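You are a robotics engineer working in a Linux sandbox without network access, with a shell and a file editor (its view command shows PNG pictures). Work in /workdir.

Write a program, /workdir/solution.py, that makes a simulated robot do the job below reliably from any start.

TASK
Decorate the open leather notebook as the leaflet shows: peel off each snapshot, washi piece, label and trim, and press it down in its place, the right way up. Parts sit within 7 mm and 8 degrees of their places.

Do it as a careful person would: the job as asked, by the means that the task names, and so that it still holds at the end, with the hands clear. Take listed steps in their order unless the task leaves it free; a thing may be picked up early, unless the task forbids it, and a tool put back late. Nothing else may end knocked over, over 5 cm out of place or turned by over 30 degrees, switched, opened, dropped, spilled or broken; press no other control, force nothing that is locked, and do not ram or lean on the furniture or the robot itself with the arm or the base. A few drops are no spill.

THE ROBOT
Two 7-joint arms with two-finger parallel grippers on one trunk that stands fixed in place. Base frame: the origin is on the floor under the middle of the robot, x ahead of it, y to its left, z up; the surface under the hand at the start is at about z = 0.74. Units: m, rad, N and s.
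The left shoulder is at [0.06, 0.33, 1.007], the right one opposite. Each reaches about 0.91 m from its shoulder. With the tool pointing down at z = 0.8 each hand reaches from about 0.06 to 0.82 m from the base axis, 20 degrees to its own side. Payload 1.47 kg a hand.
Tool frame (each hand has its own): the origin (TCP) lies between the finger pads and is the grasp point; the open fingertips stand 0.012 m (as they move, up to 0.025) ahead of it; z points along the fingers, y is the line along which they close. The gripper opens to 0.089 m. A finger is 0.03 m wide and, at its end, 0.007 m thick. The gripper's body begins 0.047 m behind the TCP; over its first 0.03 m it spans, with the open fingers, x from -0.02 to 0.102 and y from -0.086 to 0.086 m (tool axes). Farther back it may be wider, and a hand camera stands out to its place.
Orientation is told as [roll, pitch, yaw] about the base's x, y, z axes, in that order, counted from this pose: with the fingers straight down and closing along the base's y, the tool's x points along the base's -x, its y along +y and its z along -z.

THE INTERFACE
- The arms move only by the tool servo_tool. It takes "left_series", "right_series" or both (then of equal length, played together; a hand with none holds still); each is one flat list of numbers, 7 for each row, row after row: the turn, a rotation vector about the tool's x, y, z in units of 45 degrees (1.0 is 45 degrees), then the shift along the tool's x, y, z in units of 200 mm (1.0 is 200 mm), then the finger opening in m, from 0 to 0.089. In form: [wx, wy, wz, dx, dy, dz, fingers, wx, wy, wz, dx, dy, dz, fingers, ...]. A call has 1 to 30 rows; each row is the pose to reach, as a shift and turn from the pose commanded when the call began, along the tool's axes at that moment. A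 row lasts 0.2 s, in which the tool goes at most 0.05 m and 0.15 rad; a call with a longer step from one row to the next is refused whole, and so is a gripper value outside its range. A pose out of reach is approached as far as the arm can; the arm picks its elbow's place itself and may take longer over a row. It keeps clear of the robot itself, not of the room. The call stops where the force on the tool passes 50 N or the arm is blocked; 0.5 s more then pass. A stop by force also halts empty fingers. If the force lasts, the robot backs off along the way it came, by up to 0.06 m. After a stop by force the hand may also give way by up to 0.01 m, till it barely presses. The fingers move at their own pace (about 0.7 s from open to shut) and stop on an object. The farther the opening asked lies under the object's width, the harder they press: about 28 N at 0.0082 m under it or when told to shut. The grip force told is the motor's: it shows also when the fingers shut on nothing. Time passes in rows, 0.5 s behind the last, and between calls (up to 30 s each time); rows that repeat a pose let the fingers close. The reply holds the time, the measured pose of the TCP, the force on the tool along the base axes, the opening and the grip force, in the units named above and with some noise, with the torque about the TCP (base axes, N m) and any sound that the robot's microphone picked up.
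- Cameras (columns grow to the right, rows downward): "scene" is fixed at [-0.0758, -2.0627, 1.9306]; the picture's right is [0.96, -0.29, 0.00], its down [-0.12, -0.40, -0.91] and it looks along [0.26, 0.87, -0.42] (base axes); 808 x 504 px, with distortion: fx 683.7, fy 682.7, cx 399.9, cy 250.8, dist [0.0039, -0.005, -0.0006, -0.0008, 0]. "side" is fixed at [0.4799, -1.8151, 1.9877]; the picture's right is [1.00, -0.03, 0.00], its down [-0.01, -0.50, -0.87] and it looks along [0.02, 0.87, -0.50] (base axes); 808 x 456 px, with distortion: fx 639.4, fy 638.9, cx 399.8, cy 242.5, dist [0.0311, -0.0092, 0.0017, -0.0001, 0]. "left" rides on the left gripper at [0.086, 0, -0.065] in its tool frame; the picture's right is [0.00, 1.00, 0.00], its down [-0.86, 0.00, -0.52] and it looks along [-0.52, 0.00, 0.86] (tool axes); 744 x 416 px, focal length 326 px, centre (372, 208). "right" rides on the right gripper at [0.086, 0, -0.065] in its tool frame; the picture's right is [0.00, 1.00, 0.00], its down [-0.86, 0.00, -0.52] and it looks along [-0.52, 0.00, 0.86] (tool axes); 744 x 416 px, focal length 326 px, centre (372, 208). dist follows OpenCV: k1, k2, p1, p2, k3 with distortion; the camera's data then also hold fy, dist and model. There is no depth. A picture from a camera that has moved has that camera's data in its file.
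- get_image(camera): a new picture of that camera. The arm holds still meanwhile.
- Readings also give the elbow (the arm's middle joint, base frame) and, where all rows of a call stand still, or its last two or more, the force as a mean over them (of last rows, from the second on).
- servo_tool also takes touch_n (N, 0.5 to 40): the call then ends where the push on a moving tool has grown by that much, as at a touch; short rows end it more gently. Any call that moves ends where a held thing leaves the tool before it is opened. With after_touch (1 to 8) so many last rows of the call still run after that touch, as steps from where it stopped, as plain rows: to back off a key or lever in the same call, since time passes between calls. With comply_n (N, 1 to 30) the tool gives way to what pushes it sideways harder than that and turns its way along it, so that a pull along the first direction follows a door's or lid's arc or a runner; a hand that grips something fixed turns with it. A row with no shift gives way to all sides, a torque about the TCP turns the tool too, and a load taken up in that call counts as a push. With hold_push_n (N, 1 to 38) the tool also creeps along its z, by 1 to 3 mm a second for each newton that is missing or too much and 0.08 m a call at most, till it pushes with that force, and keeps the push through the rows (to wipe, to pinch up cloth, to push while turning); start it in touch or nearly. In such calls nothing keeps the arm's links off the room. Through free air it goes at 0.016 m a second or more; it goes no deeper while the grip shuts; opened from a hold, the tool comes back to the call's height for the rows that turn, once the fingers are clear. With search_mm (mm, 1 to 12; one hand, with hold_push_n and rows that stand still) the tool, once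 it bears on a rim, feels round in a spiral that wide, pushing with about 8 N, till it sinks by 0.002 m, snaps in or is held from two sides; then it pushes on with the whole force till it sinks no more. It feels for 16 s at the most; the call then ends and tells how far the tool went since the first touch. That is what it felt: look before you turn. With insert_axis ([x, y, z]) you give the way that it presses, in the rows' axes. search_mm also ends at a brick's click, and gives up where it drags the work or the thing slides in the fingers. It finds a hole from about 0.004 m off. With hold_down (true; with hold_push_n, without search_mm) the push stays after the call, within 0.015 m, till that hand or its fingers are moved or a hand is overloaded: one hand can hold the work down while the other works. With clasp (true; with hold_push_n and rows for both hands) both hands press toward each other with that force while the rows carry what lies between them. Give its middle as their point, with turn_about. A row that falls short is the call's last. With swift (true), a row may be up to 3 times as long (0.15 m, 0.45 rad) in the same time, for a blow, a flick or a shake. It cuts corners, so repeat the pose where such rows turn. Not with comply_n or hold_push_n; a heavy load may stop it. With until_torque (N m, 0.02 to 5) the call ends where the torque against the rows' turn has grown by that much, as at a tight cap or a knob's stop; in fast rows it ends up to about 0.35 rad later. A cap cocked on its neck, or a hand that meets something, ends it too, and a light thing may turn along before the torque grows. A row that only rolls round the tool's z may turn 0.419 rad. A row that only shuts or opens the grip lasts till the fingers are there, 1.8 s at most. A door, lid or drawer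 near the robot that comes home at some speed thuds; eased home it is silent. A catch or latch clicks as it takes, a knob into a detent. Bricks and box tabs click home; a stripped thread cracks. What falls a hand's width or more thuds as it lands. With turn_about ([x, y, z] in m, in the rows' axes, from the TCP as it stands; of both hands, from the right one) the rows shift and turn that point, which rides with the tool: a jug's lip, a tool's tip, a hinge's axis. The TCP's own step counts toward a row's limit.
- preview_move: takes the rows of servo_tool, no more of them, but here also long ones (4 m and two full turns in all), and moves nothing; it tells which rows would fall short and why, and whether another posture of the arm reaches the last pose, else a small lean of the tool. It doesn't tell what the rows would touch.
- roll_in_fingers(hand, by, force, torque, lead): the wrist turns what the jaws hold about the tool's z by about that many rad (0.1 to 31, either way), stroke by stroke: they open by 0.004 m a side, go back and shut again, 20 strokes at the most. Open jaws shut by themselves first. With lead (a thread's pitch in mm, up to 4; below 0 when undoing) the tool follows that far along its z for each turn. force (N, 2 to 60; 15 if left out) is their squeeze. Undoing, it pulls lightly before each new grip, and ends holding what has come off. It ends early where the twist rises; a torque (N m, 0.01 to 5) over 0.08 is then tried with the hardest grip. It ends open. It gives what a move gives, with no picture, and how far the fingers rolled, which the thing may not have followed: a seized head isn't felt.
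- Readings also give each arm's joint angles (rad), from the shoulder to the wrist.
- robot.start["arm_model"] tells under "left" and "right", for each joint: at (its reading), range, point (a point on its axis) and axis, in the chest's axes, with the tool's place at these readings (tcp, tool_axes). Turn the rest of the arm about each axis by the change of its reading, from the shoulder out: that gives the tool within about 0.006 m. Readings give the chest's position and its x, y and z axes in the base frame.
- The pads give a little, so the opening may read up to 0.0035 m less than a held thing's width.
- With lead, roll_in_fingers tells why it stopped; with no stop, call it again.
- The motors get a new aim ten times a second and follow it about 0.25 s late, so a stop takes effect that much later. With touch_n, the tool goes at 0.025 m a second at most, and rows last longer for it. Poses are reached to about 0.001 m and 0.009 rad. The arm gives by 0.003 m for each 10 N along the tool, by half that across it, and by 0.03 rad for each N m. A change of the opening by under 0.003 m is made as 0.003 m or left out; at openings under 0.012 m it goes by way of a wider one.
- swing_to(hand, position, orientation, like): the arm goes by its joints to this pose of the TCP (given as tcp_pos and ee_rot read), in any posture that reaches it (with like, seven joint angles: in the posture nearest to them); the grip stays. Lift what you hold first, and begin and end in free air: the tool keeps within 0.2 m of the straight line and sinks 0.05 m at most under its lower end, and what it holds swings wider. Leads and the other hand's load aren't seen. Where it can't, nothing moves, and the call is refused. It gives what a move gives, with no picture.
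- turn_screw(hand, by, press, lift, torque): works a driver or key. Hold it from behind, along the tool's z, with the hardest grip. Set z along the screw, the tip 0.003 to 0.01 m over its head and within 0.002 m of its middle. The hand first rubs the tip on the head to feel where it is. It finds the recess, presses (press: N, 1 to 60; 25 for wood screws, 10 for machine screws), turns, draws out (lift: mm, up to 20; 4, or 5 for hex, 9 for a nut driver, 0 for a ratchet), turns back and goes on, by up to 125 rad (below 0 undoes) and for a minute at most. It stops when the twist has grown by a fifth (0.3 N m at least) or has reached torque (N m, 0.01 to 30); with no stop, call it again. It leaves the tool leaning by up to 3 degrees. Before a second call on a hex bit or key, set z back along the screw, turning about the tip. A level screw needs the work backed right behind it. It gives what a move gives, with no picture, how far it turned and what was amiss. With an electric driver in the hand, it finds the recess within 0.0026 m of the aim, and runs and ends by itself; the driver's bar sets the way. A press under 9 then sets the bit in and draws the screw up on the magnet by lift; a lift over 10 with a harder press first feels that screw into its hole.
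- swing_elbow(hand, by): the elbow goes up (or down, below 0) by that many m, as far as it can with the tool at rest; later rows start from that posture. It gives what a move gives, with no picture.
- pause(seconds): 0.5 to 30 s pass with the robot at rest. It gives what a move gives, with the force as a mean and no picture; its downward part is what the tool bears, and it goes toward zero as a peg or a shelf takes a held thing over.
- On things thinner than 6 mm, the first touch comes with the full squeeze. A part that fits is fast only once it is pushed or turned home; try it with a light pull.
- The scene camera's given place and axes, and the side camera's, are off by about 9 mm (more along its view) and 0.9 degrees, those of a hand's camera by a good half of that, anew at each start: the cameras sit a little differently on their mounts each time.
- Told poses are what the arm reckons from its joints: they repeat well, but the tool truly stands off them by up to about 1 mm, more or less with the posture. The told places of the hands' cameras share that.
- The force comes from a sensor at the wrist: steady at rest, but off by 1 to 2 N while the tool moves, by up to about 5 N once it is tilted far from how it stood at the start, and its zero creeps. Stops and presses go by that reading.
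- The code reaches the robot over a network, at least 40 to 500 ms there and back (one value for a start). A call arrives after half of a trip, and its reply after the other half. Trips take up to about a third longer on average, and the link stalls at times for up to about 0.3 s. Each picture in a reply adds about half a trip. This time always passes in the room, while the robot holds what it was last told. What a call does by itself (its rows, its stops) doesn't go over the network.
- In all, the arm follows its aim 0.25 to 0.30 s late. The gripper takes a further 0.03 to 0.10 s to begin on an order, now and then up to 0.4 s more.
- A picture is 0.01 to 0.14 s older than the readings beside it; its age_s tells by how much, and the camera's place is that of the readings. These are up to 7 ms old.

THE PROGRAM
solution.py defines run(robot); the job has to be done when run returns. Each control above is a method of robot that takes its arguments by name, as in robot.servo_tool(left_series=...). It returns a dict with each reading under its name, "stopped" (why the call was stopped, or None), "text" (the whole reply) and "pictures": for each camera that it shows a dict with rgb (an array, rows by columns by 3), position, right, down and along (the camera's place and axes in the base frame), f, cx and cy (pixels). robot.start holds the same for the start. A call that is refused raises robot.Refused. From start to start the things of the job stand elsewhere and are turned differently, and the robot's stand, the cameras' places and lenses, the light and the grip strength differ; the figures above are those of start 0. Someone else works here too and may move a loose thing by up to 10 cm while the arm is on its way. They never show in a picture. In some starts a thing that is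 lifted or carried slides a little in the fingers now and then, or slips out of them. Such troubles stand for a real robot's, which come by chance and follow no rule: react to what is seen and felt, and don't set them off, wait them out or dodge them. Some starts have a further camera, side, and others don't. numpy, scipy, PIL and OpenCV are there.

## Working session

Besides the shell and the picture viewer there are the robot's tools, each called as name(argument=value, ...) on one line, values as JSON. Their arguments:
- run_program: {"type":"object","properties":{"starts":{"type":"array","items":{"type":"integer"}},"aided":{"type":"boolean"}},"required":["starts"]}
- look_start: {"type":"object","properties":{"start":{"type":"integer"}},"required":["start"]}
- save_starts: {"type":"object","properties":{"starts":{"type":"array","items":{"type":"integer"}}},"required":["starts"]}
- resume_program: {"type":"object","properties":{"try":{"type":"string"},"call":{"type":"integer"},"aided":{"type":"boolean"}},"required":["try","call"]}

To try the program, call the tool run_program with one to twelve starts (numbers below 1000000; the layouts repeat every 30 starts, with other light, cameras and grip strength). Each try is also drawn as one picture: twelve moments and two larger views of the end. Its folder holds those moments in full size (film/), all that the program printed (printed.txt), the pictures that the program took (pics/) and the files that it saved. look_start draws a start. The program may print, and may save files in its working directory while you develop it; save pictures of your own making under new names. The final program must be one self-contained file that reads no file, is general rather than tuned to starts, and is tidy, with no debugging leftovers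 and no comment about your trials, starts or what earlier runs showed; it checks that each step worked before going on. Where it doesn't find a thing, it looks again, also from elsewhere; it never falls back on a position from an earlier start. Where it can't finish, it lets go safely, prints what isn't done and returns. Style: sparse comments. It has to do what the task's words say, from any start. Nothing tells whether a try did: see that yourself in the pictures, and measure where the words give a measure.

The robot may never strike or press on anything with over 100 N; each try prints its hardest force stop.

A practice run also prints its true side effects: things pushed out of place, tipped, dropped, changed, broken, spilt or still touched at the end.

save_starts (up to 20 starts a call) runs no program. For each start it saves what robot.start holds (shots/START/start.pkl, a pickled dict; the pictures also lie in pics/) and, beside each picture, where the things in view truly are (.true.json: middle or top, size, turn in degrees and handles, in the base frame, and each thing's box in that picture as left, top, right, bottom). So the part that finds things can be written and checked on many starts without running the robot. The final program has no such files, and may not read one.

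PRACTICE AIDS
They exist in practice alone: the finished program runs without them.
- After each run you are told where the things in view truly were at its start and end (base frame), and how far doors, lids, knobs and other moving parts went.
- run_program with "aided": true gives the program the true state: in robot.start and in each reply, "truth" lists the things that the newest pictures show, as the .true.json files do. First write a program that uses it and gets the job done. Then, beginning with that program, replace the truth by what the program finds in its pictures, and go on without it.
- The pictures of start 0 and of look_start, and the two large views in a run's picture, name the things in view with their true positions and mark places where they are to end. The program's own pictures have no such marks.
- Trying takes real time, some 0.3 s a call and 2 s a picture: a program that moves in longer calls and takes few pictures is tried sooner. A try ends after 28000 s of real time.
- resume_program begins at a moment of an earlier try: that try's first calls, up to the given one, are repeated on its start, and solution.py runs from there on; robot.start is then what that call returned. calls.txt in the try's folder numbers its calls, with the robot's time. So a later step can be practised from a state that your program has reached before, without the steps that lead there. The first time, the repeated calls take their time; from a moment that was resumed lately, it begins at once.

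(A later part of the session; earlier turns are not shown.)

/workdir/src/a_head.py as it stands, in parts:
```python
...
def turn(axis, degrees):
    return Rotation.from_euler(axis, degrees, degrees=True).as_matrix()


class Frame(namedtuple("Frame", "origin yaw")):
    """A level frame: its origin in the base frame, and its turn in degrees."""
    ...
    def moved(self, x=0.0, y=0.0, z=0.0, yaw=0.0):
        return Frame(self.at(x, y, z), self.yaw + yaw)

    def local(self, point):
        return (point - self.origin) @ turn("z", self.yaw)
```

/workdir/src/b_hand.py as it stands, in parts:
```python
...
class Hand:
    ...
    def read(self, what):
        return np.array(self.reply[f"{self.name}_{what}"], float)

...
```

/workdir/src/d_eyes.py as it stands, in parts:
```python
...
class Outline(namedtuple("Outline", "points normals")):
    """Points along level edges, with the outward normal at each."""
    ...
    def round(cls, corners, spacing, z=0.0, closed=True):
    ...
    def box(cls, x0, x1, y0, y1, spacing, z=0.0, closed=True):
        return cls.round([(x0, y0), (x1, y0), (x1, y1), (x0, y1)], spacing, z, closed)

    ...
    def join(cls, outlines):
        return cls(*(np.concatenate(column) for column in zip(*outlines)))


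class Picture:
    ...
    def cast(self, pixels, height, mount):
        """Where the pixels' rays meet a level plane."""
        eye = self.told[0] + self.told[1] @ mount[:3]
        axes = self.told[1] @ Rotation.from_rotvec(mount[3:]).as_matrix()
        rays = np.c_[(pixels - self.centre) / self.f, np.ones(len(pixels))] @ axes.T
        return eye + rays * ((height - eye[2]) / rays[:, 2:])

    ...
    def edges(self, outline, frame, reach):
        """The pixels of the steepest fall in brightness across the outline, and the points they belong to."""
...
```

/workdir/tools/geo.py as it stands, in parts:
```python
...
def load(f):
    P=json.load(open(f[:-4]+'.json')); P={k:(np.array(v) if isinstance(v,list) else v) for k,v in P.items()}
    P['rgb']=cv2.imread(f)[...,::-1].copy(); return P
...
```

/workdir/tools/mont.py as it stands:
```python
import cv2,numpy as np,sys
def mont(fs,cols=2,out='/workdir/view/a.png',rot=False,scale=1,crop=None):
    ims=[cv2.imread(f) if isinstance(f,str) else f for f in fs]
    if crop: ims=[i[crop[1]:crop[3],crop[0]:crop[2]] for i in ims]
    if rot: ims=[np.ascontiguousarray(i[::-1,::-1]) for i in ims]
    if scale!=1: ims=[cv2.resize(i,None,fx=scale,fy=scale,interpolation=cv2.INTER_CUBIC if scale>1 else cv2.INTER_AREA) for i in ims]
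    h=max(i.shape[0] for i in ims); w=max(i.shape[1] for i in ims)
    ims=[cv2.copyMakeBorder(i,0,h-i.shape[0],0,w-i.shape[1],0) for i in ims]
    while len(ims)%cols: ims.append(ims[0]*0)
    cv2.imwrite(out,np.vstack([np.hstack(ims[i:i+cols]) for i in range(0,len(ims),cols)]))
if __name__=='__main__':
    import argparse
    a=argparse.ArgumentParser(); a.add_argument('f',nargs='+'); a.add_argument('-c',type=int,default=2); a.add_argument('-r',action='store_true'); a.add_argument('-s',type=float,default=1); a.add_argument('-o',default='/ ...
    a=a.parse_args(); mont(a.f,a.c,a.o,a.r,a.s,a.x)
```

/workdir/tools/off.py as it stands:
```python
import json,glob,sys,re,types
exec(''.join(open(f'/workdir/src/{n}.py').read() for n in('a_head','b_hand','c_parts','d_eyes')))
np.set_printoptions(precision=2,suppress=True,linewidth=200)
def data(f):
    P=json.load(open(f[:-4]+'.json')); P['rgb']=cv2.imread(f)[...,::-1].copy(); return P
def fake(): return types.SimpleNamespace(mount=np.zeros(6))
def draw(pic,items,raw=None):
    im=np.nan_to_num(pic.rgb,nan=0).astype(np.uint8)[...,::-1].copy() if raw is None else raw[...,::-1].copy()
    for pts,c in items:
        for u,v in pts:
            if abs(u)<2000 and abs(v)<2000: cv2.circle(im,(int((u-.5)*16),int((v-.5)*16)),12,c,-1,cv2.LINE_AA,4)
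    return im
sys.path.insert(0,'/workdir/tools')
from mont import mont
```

View /workdir/view/a.png

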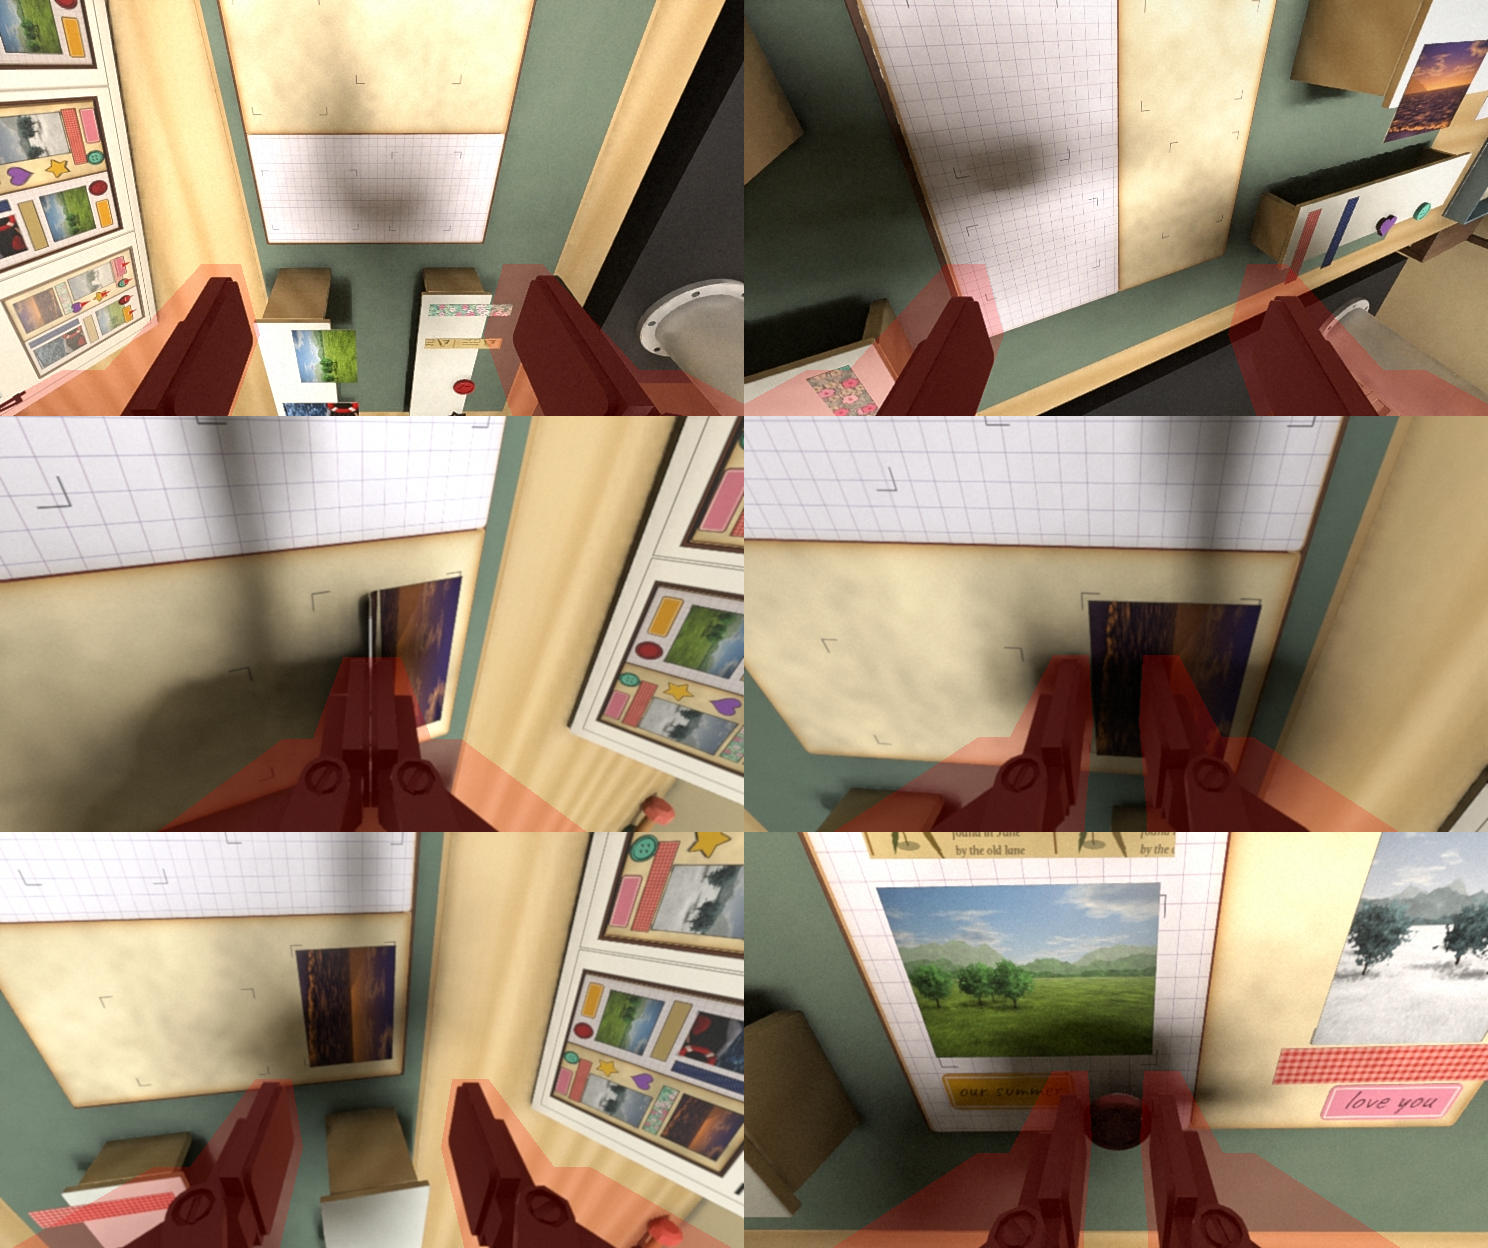

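```bash
cd /workdir && cat >> src/d_eyes.py <<'E'


Match = namedtuple("Match", "frame score")


def contrast(inner, outer, bright):
    step = (inner - outer) / (inner + outer + 30)
    step = step.mean(-1) if bright else np.sqrt((step ** 2).mean(-1))
    return step / (np.abs(step) + 0.15)


def search(pictures, outline, guess, reach, turns, pixel, bright=False, bonus=None):
    """The level shift and turn from the guess at which the outline shows best in the pictures."""
    steps = np.ceil(np.ones(2) * reach / pixel).astype(int)
    rim = int(np.linalg.norm(outline.points[:, :2], axis=1).max() / pixel) + 4
    size, best = 2 * steps + 1, Match(guess, -np.inf)
    plans = {z: [picture.plan(guess.moved(z=z), steps + rim, pixel) for picture in pictures]
             for z in set(outline.points[:, 2])}
    for yaw in turns:
        total, seen = np.zeros(size), np.zeros(size)
        for point, normal in zip(outline.points @ turn("z", yaw).T, outline.normals @ turn("z", yaw).T):
            corners = [rim + np.round(point / pixel + side * 1.4 * normal).astype(int) for side in (-1, 1)]
            for plan in plans[point[2]]:
                value = contrast(*(plan[i:i + size[0], j:j + size[1]] for i, j, _ in corners), bright)
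                visible = np.isfinite(value)
                total += np.where(visible, value, 0)
                seen += visible
        score = total / np.maximum(seen, 0.4 * len(outline.points))
        at = np.unravel_index(np.argmax(score), score.shape)
        if score[at] > best.score:
            best = Match(guess.moved(*(at - steps) * pixel, yaw=yaw), score[at])
    return best
E
cat > /tmp/t2.py <<'E'
exec(open('/workdir/tools/off.py').read())
import time
RIM=Outline.box(-.105,.105,-.111,.111,0.008)
NS={39:(.59,.15),51:(.44,-.05),35:(.54,-.05),43:(.44,.1)}
allv=[]
for s,N in NS.items():
    fs=[f for f in sorted(glob.glob(f'/workdir/runs/054_start{s}/pics/*.png')) if '000_' not in f]
    true=Frame(np.array([*N,.753]),0)
    for n in('left','right'):
        h=fake(); pics=[Picture(h,data(f),.089) for f in fs if n in f]
        t=time.time(); m=search(pics[:1],Outline.box(-.105,.105,-.111,.111,0.02),Frame(np.array([.52,.03,.753]),0),(.2,.25),np.arange(-30,31,3),.003,True)
        print(s,n,'coarse',true.local(m.frame.origin)*1e3,m.frame.yaw,round(m.score,2),round(time.time()-t,1))
        fr=[search([p],RIM,m.frame,.02,np.arange(-3,3.1,1),.001,True) for p in pics]
        print('   ',[(true.local(x.frame.origin)[:2]*1e3).round(1).tolist()+[float(x.frame.yaw),round(float(x.score),2)] for x in fr])
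        fine=Outline.box(-.105,.105,-.111,.111,0.003)
        found=[p.edges(fine,x.frame,4) for p,x in zip(pics,fr)]
        allv.append((s,n,true,pics,found))
import pickle; pickle.dump([(s,n,tuple(t),[(p.told,p.f,p.centre) for p in pics],[(a,tuple(b)) for a,b in found]) for s,n,t,pics,found in allv],open('/tmp/cal.pkl','wb'))
# joint geometry fit with true pose
def grp(o): 
    n=o.normals/np.linalg.norm(o.normals,axis=1)[:,None]; left=o.points[:,1]>0
    return np.where(n[:,0]>.5,0+left,np.where(n[:,0]<-.5,2+left,4+left))
def res(v,split=False):
    out=[]
    for k,(s,n,true,pics,found) in enumerate(allv):
        mount=v[6+6*k:12+6*k]*1e-3
        for p,(px,o) in zip(pics,found):
            r=((true.local(p.cast(px,.753,mount))-o.points)*o.normals).sum(1)-v[grp(o)]*1e-3*np.linalg.norm(o.normals,axis=1)
            out.append(r)
    return out if split else np.concatenate(out)
sol=least_squares(res,np.zeros(6+6*len(allv)),loss='soft_l1',f_scale=.5)
print('edges far R,L near R,L right left',sol.x[:6]); print(sol.x[6:].reshape(-1,6)); print(np.array([np.median(np.abs(r)) for r in res(sol.x,True)]).reshape(-1,4))
E
python3 /tmp/t2.py
```

```text
39 left coarse [-1.  3.  0.] 0 0.63 0.4
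    [[0.0, 2.0, 0.0, 0.5], [0.0, 0.0, 0.0, 0.68], [-3.0, 2.0, 1.0, 0.55], [-2.0, 1.0, 0.0, 0.57]]
39 right coarse [-7. -9.  0.] 0 0.5 0.4
    [[-5.0, -7.0, 0.0, 0.29], [0.0, -8.0, 0.0, 0.46], [7.0, -8.0, 0.0, 0.43], [7.0, -8.0, 0.0, 0.43]]
51 left coarse [-1.  2.  0.] 0 0.61 0.4
    [[-2.0, 3.0, -1.0, 0.49], [-2.0, -7.0, 0.0, 0.62], [6.0, -2.0, 1.0, 0.45], [2.0, 5.0, 1.0, 0.54]]
51 right coarse [11. -4.  0.] 0 0.55 0.4
    [[11.0, -3.0, 1.0, 0.44], [2.0, 8.0, 1.0, 0.37], [-9.0, 5.0, 1.0, 0.4], [-4.0, -6.0, 1.0, 0.38]]
35 left coarse [ 1. -1.  0.] -3 0.56 0.4
    [[0.1, 0.1, -1.0, 0.49], [-2.8, 3.2, -1.0, 0.4], [-6.0, -1.6, -1.0, 0.4], [-5.9, 1.4, -1.0, 0.4]]
35 right coarse [1. 5. 0.] 0 0.67 0.4
    [[0.0, 4.0, 0.0, 0.56], [-1.0, 1.0, 0.0, 0.71], [-2.0, 2.0, 0.0, 0.63], [0.0, 2.0, 0.0, 0.58]]
43 left coarse [-1.  2.  0.] 0 0.65 0.4
    [[-1.0, 1.0, -1.0, 0.55], [-2.0, -1.0, 0.0, 0.66], [0.0, -3.0, 0.0, 0.6], [4.0, -1.0, 1.0, 0.54]]
43 right coarse [8. 8. 0.] 0 0.68 0.4
    [[9.0, 6.0, 1.0, 0.53], [-4.0, 9.0, 0.0, 0.53], [-11.0, -1.0, 1.0, 0.56], [5.0, -9.0, 0.0, 0.42]]
edges far R,L near R,L right left [-0.71 -0.63  0.69  0.48 -1.6  -0.78]
[[  3.76  -1.6   -0.27  -2.38  -9.82  -0.7 ]
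 [  5.08   3.37  -6.96  -6.46  -2.87  -2.57]
 [ -1.51   6.02   2.49   5.87  -3.57   5.68]
 [ -0.47  -6.02  -9.92   6.78   0.77   9.28]
 [ -0.75  -3.84  -8.56   0.9   10.05 -15.53]
 [  2.19  -0.8    0.09   0.14  -8.51  -0.09]
 [ -4.81   2.2    3.01   5.99   7.11   3.43]
 [ -1.12  -4.42   0.57   8.02  -2.31   0.03]]
[[0.11 0.3  0.36 0.25]
 [0.16 0.19 0.12 0.13]
 [0.54 1.21 1.31 0.54]
 [0.25 0.38 0.21 0.56]
 [0.21 1.04 0.32 0.4 ]
 [0.14 0.45 0.9  0.59]
 [0.19 0.56 0.29 0.12]
 [0.15 0.28 0.84 0.67]]
```

```bash
cd /workdir && cat >> /tmp/t2.py <<'E'
fine=Outline.box(-.1044,.1044,-.1096,.1102,0.003)
for reach in (5,3):
    for k,(s,n,true,pics,found) in enumerate(allv):
        pics[0].hand.mount=sol.x[6+6*k:12+6*k]*1e-3
        found[:]=[p.edges(fine,true,reach) for p in pics]
    sol=least_squares(res,sol.x,loss='cauchy',f_scale=.5)
print('edges far R,L near R,L right left',sol.x[:6]); print(sol.x[6:].reshape(-1,6)); print(np.array([np.median(np.abs(r)) for r in res(sol.x,True)]).reshape(-1,4))
pickle.dump({(s,n):sol.x[6+6*k:12+6*k]*1e-3 for k,(s,n,*_) in enumerate(allv)},open('/workdir/tools/mounts.pkl','wb'))
ims=[]
for k in (2,5,7):
    s,n,true,pics,found=allv[k]
    for p,(px,o) in list(zip(pics,found))[1:]:
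        a=np.nan_to_num(p.plan(true,(420,420),0.0003)).astype(np.uint8)[::-1,::-1,::-1].copy()
        q=true.local(p.cast(px,.753,p.hand.mount))
        for x,y,_ in q: cv2.circle(a,(int(420-y/.0003),int(420-x/.0003)),1,(255,0,0),-1)
        ims.append(cv2.resize(a,(500,500),interpolation=cv2.INTER_AREA))
mont(ims,3)
E
python3 /tmp/t2.py | tail -17
```

```text
edges far R,L near R,L right left [ 0.   -0.03  1.34  1.18 -0.04 -0.09]
[[  3.89  -1.47  -0.34  -2.13 -10.14  -1.12]
 [  4.79   4.3   -6.48  -4.17  -2.49  -1.26]
 [ -0.7    8.03   2.41  11.39  -4.08   2.75]
 [ -0.24  -6.07  -9.9    6.64   0.34   8.47]
 [ -0.27  -3.03  -7.     2.71   7.99 -16.03]
 [  1.98  -1.14  -0.34  -0.31  -8.44  -0.01]
 [ -4.62   2.43   3.02   6.61   6.53   2.76]
 [ -1.27  -4.11   0.47   8.6   -2.29  -0.25]]
[[0.11 0.24 0.3  0.26]
 [0.16 0.19 0.13 0.15]
 [0.29 0.77 1.74 1.38]
 [0.24 0.5  0.22 0.53]
 [0.2  0.93 0.21 1.07]
 [0.14 0.3  1.   0.44]
 [0.15 0.62 0.21 0.14]
 [0.17 0.14 1.08 0.5 ]]
```

View /workdir/view/a.png

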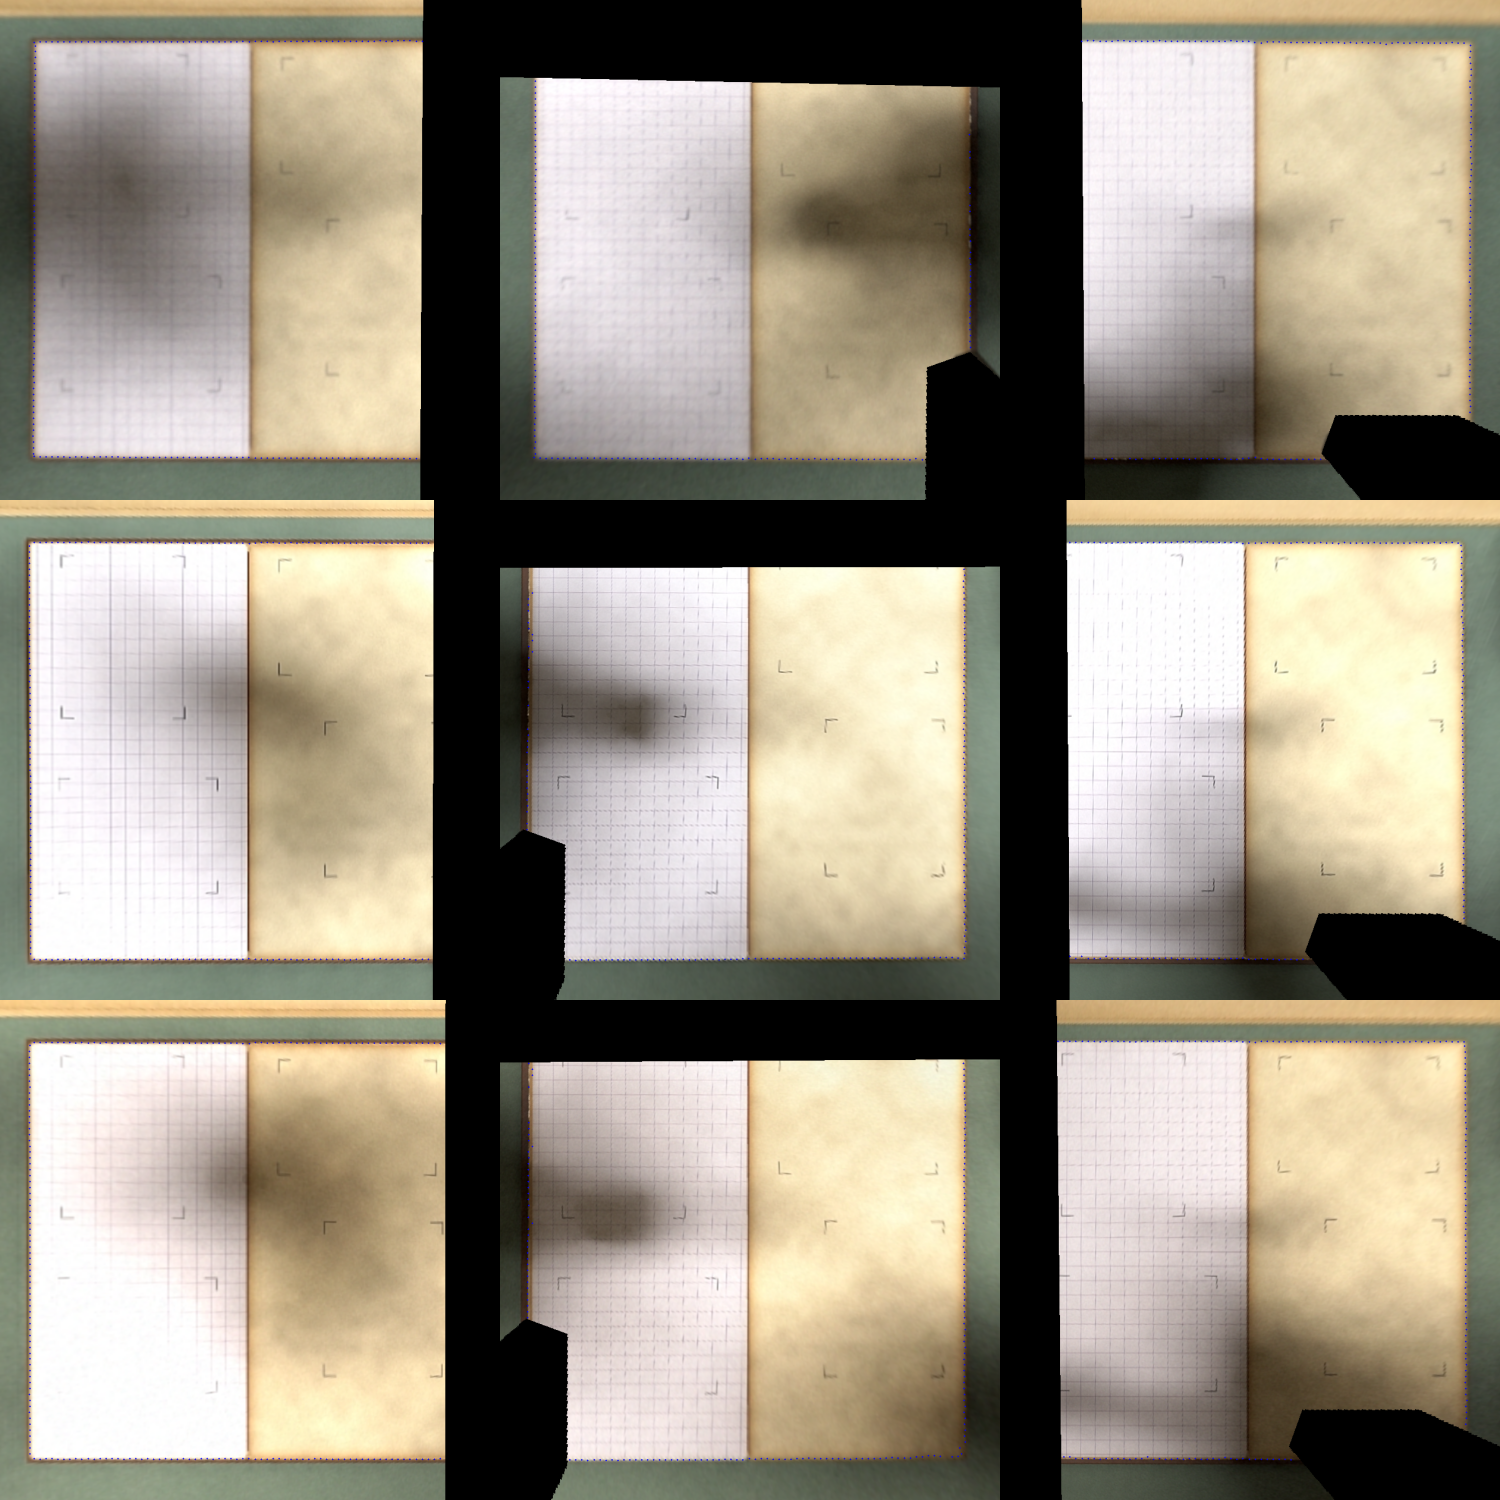

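```bash
cd /workdir && cat > /tmp/t3.py <<'E'
exec(open('/workdir/tools/off.py').read())
import pickle
M=pickle.load(open('/workdir/tools/mounts.pkl','rb'))
NS={39:(.59,.15),51:(.44,-.05),35:(.54,-.05),43:(.44,.1)}
fine=Outline.join([Outline.box(-.1045,.1045,.0007,.110,0.003),Outline.box(-.1045,.1045,-.110,-.0007,0.003)])
allv=[]
for s,N in NS.items():
    fs=[f for f in sorted(glob.glob(f'/workdir/runs/054_start{s}/pics/*.png')) if '000_' not in f]
    true=Frame(np.array([*N,.753]),0)
    for n in('left','right'):
        h=fake(); h.mount=M[s,n]; allv.append((s,n,true,[Picture(h,data(f),.089) for f in fs if n in f],[]))
def grp(o): 
    n=o.normals/np.linalg.norm(o.normals,axis=1)[:,None]; left=o.points[:,1]>0
    return np.where(n[:,0]>.5,0,np.where(n[:,0]<-.5,1,np.where(abs(o.points[:,1])>.05,2,3)))+4*left
def res(v,split=False):
    out=[]
    for k,(s,n,true,pics,found) in enumerate(allv):
        mount=v[8+7*k:14+7*k]*1e-3
        for p,(px,o) in zip(pics,found):
            r=((true.local(p.cast(px,.753,mount))-o.points)*o.normals).sum(1)-v[grp(o)]*1e-3*np.linalg.norm(o.normals,axis=1)-v[14+7*k]
            out.append(r)
    return out if split else np.concatenate(out+[v[14::7]*3])
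x=np.r_[np.zeros(8),np.concatenate([np.r_[a[3][0].hand.mount*1e3,0] for a in allv])]
for reach in (8,4,3):
    for k,(s,n,true,pics,found) in enumerate(allv):
        pics[0].hand.mount=x[8+7*k:14+7*k]*1e-3; found[:]=[]
        for p in pics:
            keep=(((true.local(p.told[0])-fine.points)*fine.normals).sum(1)<0.0)|(abs(fine.points[:,1])<.001)
            found.append(p.edges(Outline(fine.points[keep],fine.normals[keep]),true,reach))
    x=least_squares(res,x,loss='cauchy',f_scale=.7).x
print('far near outer spine R/L',x[:8]); print(x[8:].reshape(-1,7)); R=res(x,True); print(np.array([np.median(np.abs(r)) for r in R]).reshape(-1,4))
i=0
for s,n,true,pics,found in allv:
    for px,o in found:
        g=grp(o); print(s,n,np.array([np.median(R[i][g==j]) if (g==j).sum()>3 else np.nan for j in range(8)])); i+=1
pickle.dump({(s,n):x[8+7*k:14+7*k]*1e-3 for k,(s,n,*_) in enumerate(allv)},open('/workdir/tools/mounts2.pkl','wb'))
E
python3 /tmp/t3.py
```

```text
far near outer spine R/L [ 0.48  1.47 -0.21  0.96  0.42  1.41  0.49  0.31]
[[  3.58  -1.49   0.03  -0.63  -8.62  -1.34  -0.83]
 [  4.6    3.76  -5.66  -3.77  -2.61  -0.81  -0.9 ]
 [ -3.21   4.24   2.41   2.99   1.33   6.26  -1.42]
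 [ -1.22  -6.94  -9.5    5.59   2.4    6.68  -0.95]
 [ -0.7   -2.94  -6.66   4.82   9.54 -13.28  -1.12]
 [  2.2    2.98   0.83  14.4   -8.66   0.11  -0.92]
 [ -4.8    1.93   3.38   6.93   8.17   3.67  -0.97]
 [ -0.53  -2.27   0.95  16.27  -4.82   0.98  -0.97]]
[[0.29 0.33 0.52 0.3 ]
 [0.13 0.22 0.13 0.17]
 [0.68 1.6  0.3  0.52]
 [0.28 0.54 0.4  0.61]
 [0.27 0.52 0.29 0.41]
 [0.28 0.71 0.21 0.78]
 [0.2  0.29 0.28 0.32]
 [0.37 0.49 0.35 0.34]]
39 left [ 0.04   nan  0.1  -0.81  0.2    nan  0.66  0.3 ]
39 left [-0.28  0.25   nan -0.66 -0.57  0.28 -0.31  0.24]
39 left [  nan  0.36 -0.8   0.65   nan  0.56  0.08 -1.01]
39 left [ 0.45 -0.64 -0.11 -0.5   0.43 -0.59   nan  0.06]
39 right [-0.03   nan   nan -0.06  0.2    nan -0.05 -0.01]
39 right [ 0.11  0.03  0.57  0.39 -0.08 -0.12  0.14 -0.37]
39 right [ 0.13 -0.08  0.97  0.12  0.01 -0.25 -0.1  -0.04]
39 right [-0.27 -0.06  1.03  0.01 -0.32 -0.2  -0.2   0.02]
51 left [ 0.35   nan -1.16   nan  1.3    nan   nan  0.42]
51 left [ 1.49 -1.07   nan -2.92  1.61 -0.68 -1.11  3.29]
51 left [  nan  0.09  1.41 -0.03   nan -0.22 -0.62  0.28]
51 left [-0.42  1.63  0.39 -0.54 -0.26  0.38   nan  1.02]
51 right [ 0.16   nan   nan -0.79  0.51   nan  0.44  0.11]
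51 right [-0.06 -0.61   nan -2.11 -0.01  0.14 -0.52  1.4 ]
51 right [  nan -0.17 -0.2  -0.96   nan  0.07  0.52  0.3 ]
51 right [-1.09  1.41  0.14 -0.74 -1.5   0.86   nan  0.35]
35 left [-0.58   nan -0.19 -0.62 -0.13   nan   nan  0.3 ]
35 left [-1.65  1.5    nan  0.13 -1.7   1.89  0.4  -0.2 ]
35 left [  nan  0.6   0.59 -0.08   nan  1.28  0.31  0.05]
35 left [-0.81 -0.02 -0.79  0.15 -0.61 -0.34   nan -0.2 ]
35 right [-1.95   nan   nan  0.   -1.76   nan -0.07 -0.06]
35 right [ 0.24  1.26   nan  1.03 -0.13  0.62  0.49 -0.73]
35 right [  nan -0.25 -0.37 -0.02   nan  1.08  3.6  -0.09]
35 right [-0.02 -0.12 -1.3   0.79  1.23  0.25   nan -0.7 ]
43 left [ 0.32   nan -0.13  0.02  0.27   nan   nan  0.17]
43 left [ 0.34 -0.55   nan -0.33  0.21 -0.35 -0.18  0.21]
43 left [  nan  0.06  0.68  0.33   nan  0.19 -0.29 -0.33]
43 left [ 0.41 -1.13 -0.08 -0.21  0.48 -2.08   nan  0.25]
43 right [-0.9    nan   nan  0.09 -0.64   nan -0.12 -0.19]
43 right [-0.03  1.03   nan  0.55  0.18  0.27  0.61 -0.48]
43 right [  nan -0.19 -0.43  0.15   nan  0.64  3.54 -0.13]
43 right [ 0.5  -0.02 -0.36  0.26  1.76 -0.43   nan -0.27]
```

```bash
cd /workdir; cat src/a_head.py src/b_hand.py src/c_parts.py
```

```text
"""Decorates the open notebook as the leaflet shows, with the hand cameras as eyes."""
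from collections import namedtuple

import cv2
import numpy as np
from scipy.ndimage import gaussian_filter1d
from scipy.optimize import least_squares, linear_sum_assignment
from scipy.spatial.transform import Rotation

UP = np.array([0.0, 0.0, 1.0])
MM = 0.001


class Trouble(Exception):
    pass


def turn(axis, degrees):
    return Rotation.from_euler(axis, degrees, degrees=True).as_matrix()


class Frame(namedtuple("Frame", "origin yaw")):
    """A level frame: its origin in the base frame, and its turn in degrees."""

    def at(self, x=0.0, y=0.0, z=0.0):
        return self.origin + turn("z", self.yaw) @ np.array([x, y, z])

    def moved(self, x=0.0, y=0.0, z=0.0, yaw=0.0):
        return Frame(self.at(x, y, z), self.yaw + yaw)

    def local(self, point):
        return (point - self.origin) @ turn("z", self.yaw)


# ---------------------------------------------------------------- hands

DOWN = np.diag([-1.0, 1.0, -1.0])
CAMERA_PLACE = np.array([0.086, 0.0, -0.065])
CAMERA_AXES = np.array([[0, 1, 0], [-0.857, 0, -0.515], [-0.515, 0, 0.857]]).T
# Hulls round a finger and its links, from the middle of the fingertip's inner edge.
FINGER = [[(x * MM, y * MM, z * MM) for x, z, out in sections for x in (x, -x) for y in (-2.5, out)]
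          for sections in ([(17, 3, 10), (17, -50, 18)], [(20, -35, 22), (24, -70, 48)])]


def tip_ahead(width):
    """How far the fingertips stand ahead of the TCP; the fingers swing on links."""
    return np.sqrt(0.055 ** 2 - (width / 2 - 0.009) ** 2) - 0.030


class Pose(namedtuple("Pose", "tcp yaw lean width")):
    """Tool pose: yaw counts on past a full turn, lean tilts the fingers in their closing plane."""

    @property
    def axes(self):
        return turn("z", self.yaw) @ turn("x", self.lean) @ DOWN

    def shifted(self, by):
        return self._replace(tcp=self.tcp + by)


def tips_at(point, yaw, lean=0.0, width=0.0, side=0):
    """The pose with the point between the fingertips or, with side, at the edge of one of them."""
    axes = Pose(point, yaw, lean, width).axes
    return Pose(point - tip_ahead(width) * axes[:, 2] + side * width / 2 * axes[:, 1], yaw, lean, width)


class Hand:
    def __init__(self, robot, name):
        self.robot, self.name = robot, name
        self.sign = 1 if name == "left" else -1
        self.mount = np.zeros(6)
        self.calibrated = False
        self.reply = robot.start
        wound = self.read("joint angles")[6] > 0
        self.pose = Pose(None, 360.0 * self.sign * wound, 0.0, min(self.read("grip_width"), 0.089))
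        self.resync()

    def read(self, what):
        return np.array(self.reply[f"{self.name}_{what}"], float)

    def measured(self):
        return self.read("tcp_pos"), Rotation.from_euler("xyz", self.read("ee_rot")).as_matrix() @ DOWN

    def resync(self):
        tcp, self.axes = self.measured()
        yaw = np.degrees(np.arctan2(-self.axes[1, 0], -self.axes[0, 0]))
        yaw += 360 * round((self.pose.yaw - yaw) / 360)
        self.pose = Pose(tcp, yaw, np.degrees(np.arcsin(self.axes[2, 1])), self.pose.width)

    def rows(self, poses, step, turn_step):
        rows, last = [], self.pose
        for pose in poses:
            swing = np.hypot(pose.yaw - last.yaw, pose.lean - last.lean)
            count = int(max(1, np.ceil(np.linalg.norm(pose.tcp - last.tcp) / step), np.ceil(swing / turn_step)))
            for k in range(1, count + 1):
                rows.append(Pose(*(a + (b - a) * k / count for a, b in zip(last[:3], pose[:3])), pose.width))
            last = pose
        return rows

    def series(self, rows):
        numbers = []
        for row in rows:
            numbers += [*Rotation.from_matrix(self.axes.T @ row.axes).as_rotvec() / (np.pi / 4),
                        *(row.tcp - self.pose.tcp) @ self.axes / 0.2, row.width]
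        return {f"{self.name}_series": [float(x) for x in numbers]}

    def reaches(self, poses):
        try:
            return "fall short" not in self.robot.preview_move(**self.series(self.rows(poses, 1.0, 80.0)))["text"]
        except self.robot.Refused:
            return False

    def play(self, *poses, step=5 * MM):
        """Goes through the poses; the tool may be held back by what it presses on."""
        rows = self.rows(poses, step, 6.5)
        while rows:
            batch, rows = rows[:30], rows[30:]
            self.servo(**self.series(batch))
            self.pose, self.axes = batch[-1], batch[-1].axes

    def move(self, *poses, step=0.035, within=0.015):
        """Goes through free air, and makes up for what the arm missed of the last pose."""
        for _ in range(3):
            self.play(*poses, step=step)
            self.resync()
            poses, step = poses[-1:], min(step, 0.01)
            twist = np.degrees(Rotation.from_matrix(poses[0].axes @ self.axes.T).magnitude())
            if np.linalg.norm(poses[0].tcp - self.pose.tcp) < within and twist < 1.5 + within / 0.01:
                return
        raise Trouble(f"the {self.name} hand does not reach its aim")

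    def servo(self, **order):
        self.reply = self.robot.servo_tool(**order)
        if self.reply["stopped"]:
            self.resync()
            raise Trouble(f"the {self.name} hand was stopped: {self.reply['stopped']}")

    def feel(self, depth, force, step=1.5 * MM):
        """Goes straight down by at most depth. Returns whether it touched something."""
        start, rows = self.pose, self.rows([self.pose.shifted(-depth * UP)], step, 6.5)[:30]
        self.reply = self.robot.servo_tool(**self.series(rows), touch_n=force)
        stopped = self.reply["stopped"]
        if stopped and "as was asked" not in stopped:
            self.resync()
            raise Trouble(f"the {self.name} hand fell short: {stopped}")
        self.pose = start.shifted((self.read("tcp_pos")[2] - start.tcp[2]) * UP) if stopped else rows[-1]
        return bool(stopped)

    def wiggle(self, degrees):
        rolls = [degrees, degrees, 0, -degrees, -degrees, 0, 0]
        series = [x for roll in rolls for x in (0, 0, roll / 45, 0, 0, 0, self.pose.width)]
        self.servo(**{f"{self.name}_series": series})

    def rise(self, height):
        if self.pose.tcp[2] < height:
            self.move(self.pose.shifted((height - self.pose.tcp[2]) * UP), within=0.04)

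    def park(self):
        if self.pose.tcp[2] < 1.25:
            aside = Pose(np.array([0.37, 0.33 * self.sign, 1.30]), 180.0 * self.sign, 0.0, self.pose.width)
            self.rise(0.93)
            self.move(aside, step=0.045, within=0.25)
            self.reply = self.robot.swing_to(hand=self.name, position=aside.tcp.tolist(), orientation=[0, 0, np.pi],
                                             like=[0.0, -0.24, 0.0, 1.27, 0.0, 2.11, 0.0])
            self.pose = aside
            self.resync()

# ---------------------------------------------------------------- the kit and the leaflet's plan

TAB = 22 * MM          # the end of each paper part that stands out over its shelf
GRIP = 10 * MM         # how much of it the fingers take
TRIM = 5 * MM          # thickness of the trims
PAGE = 6 * MM          # height of the page over the board

Part = namedtuple("Part", "name shape length width x y turn")
PLAN = [Part(name, shape, *(v * MM for v in figures), turned) for name, shape, *figures, turned in [
    ("snow snapshot", "paper", 76, 58, -23.7, -67.8, 0),
    ("sunset snapshot", "paper", 56, 78, 67.1, -55.0, 0),
    ("meadow snapshot", "paper", 56, 78, -41.3, 55.4, 0),
    ("lake snapshot", "paper", 80, 60, 57.4, 62.4, 0),
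    ("blue washi", "paper", 80, 16, 58.1, 16.9, 0),
    ("red washi", "paper", 80, 16, -71.5, -59.8, -90),
    ("teal washi", "paper", 80, 16, 26.8, -54.7, -90),
    ("beige washi", "paper", 80, 16, 2.4, 58.3, -90),
    ("yellow label", "paper", 50, 18, -86.1, 73.2, -90),
    ("pink label", "paper", 50, 18, -93.2, -72.8, -90),
    ("wax seal", "disc", 25, 25, -86.4, 25.7, 0),
    ("gold star", "star", 26, 27, -43.4, -19.6, 0),
    ("purple heart", "heart", 23, 26, -4.4, -19.5, 0),
    ("mint button", "disc", 22, 22, -91.6, -24.3, 0),
]]
```

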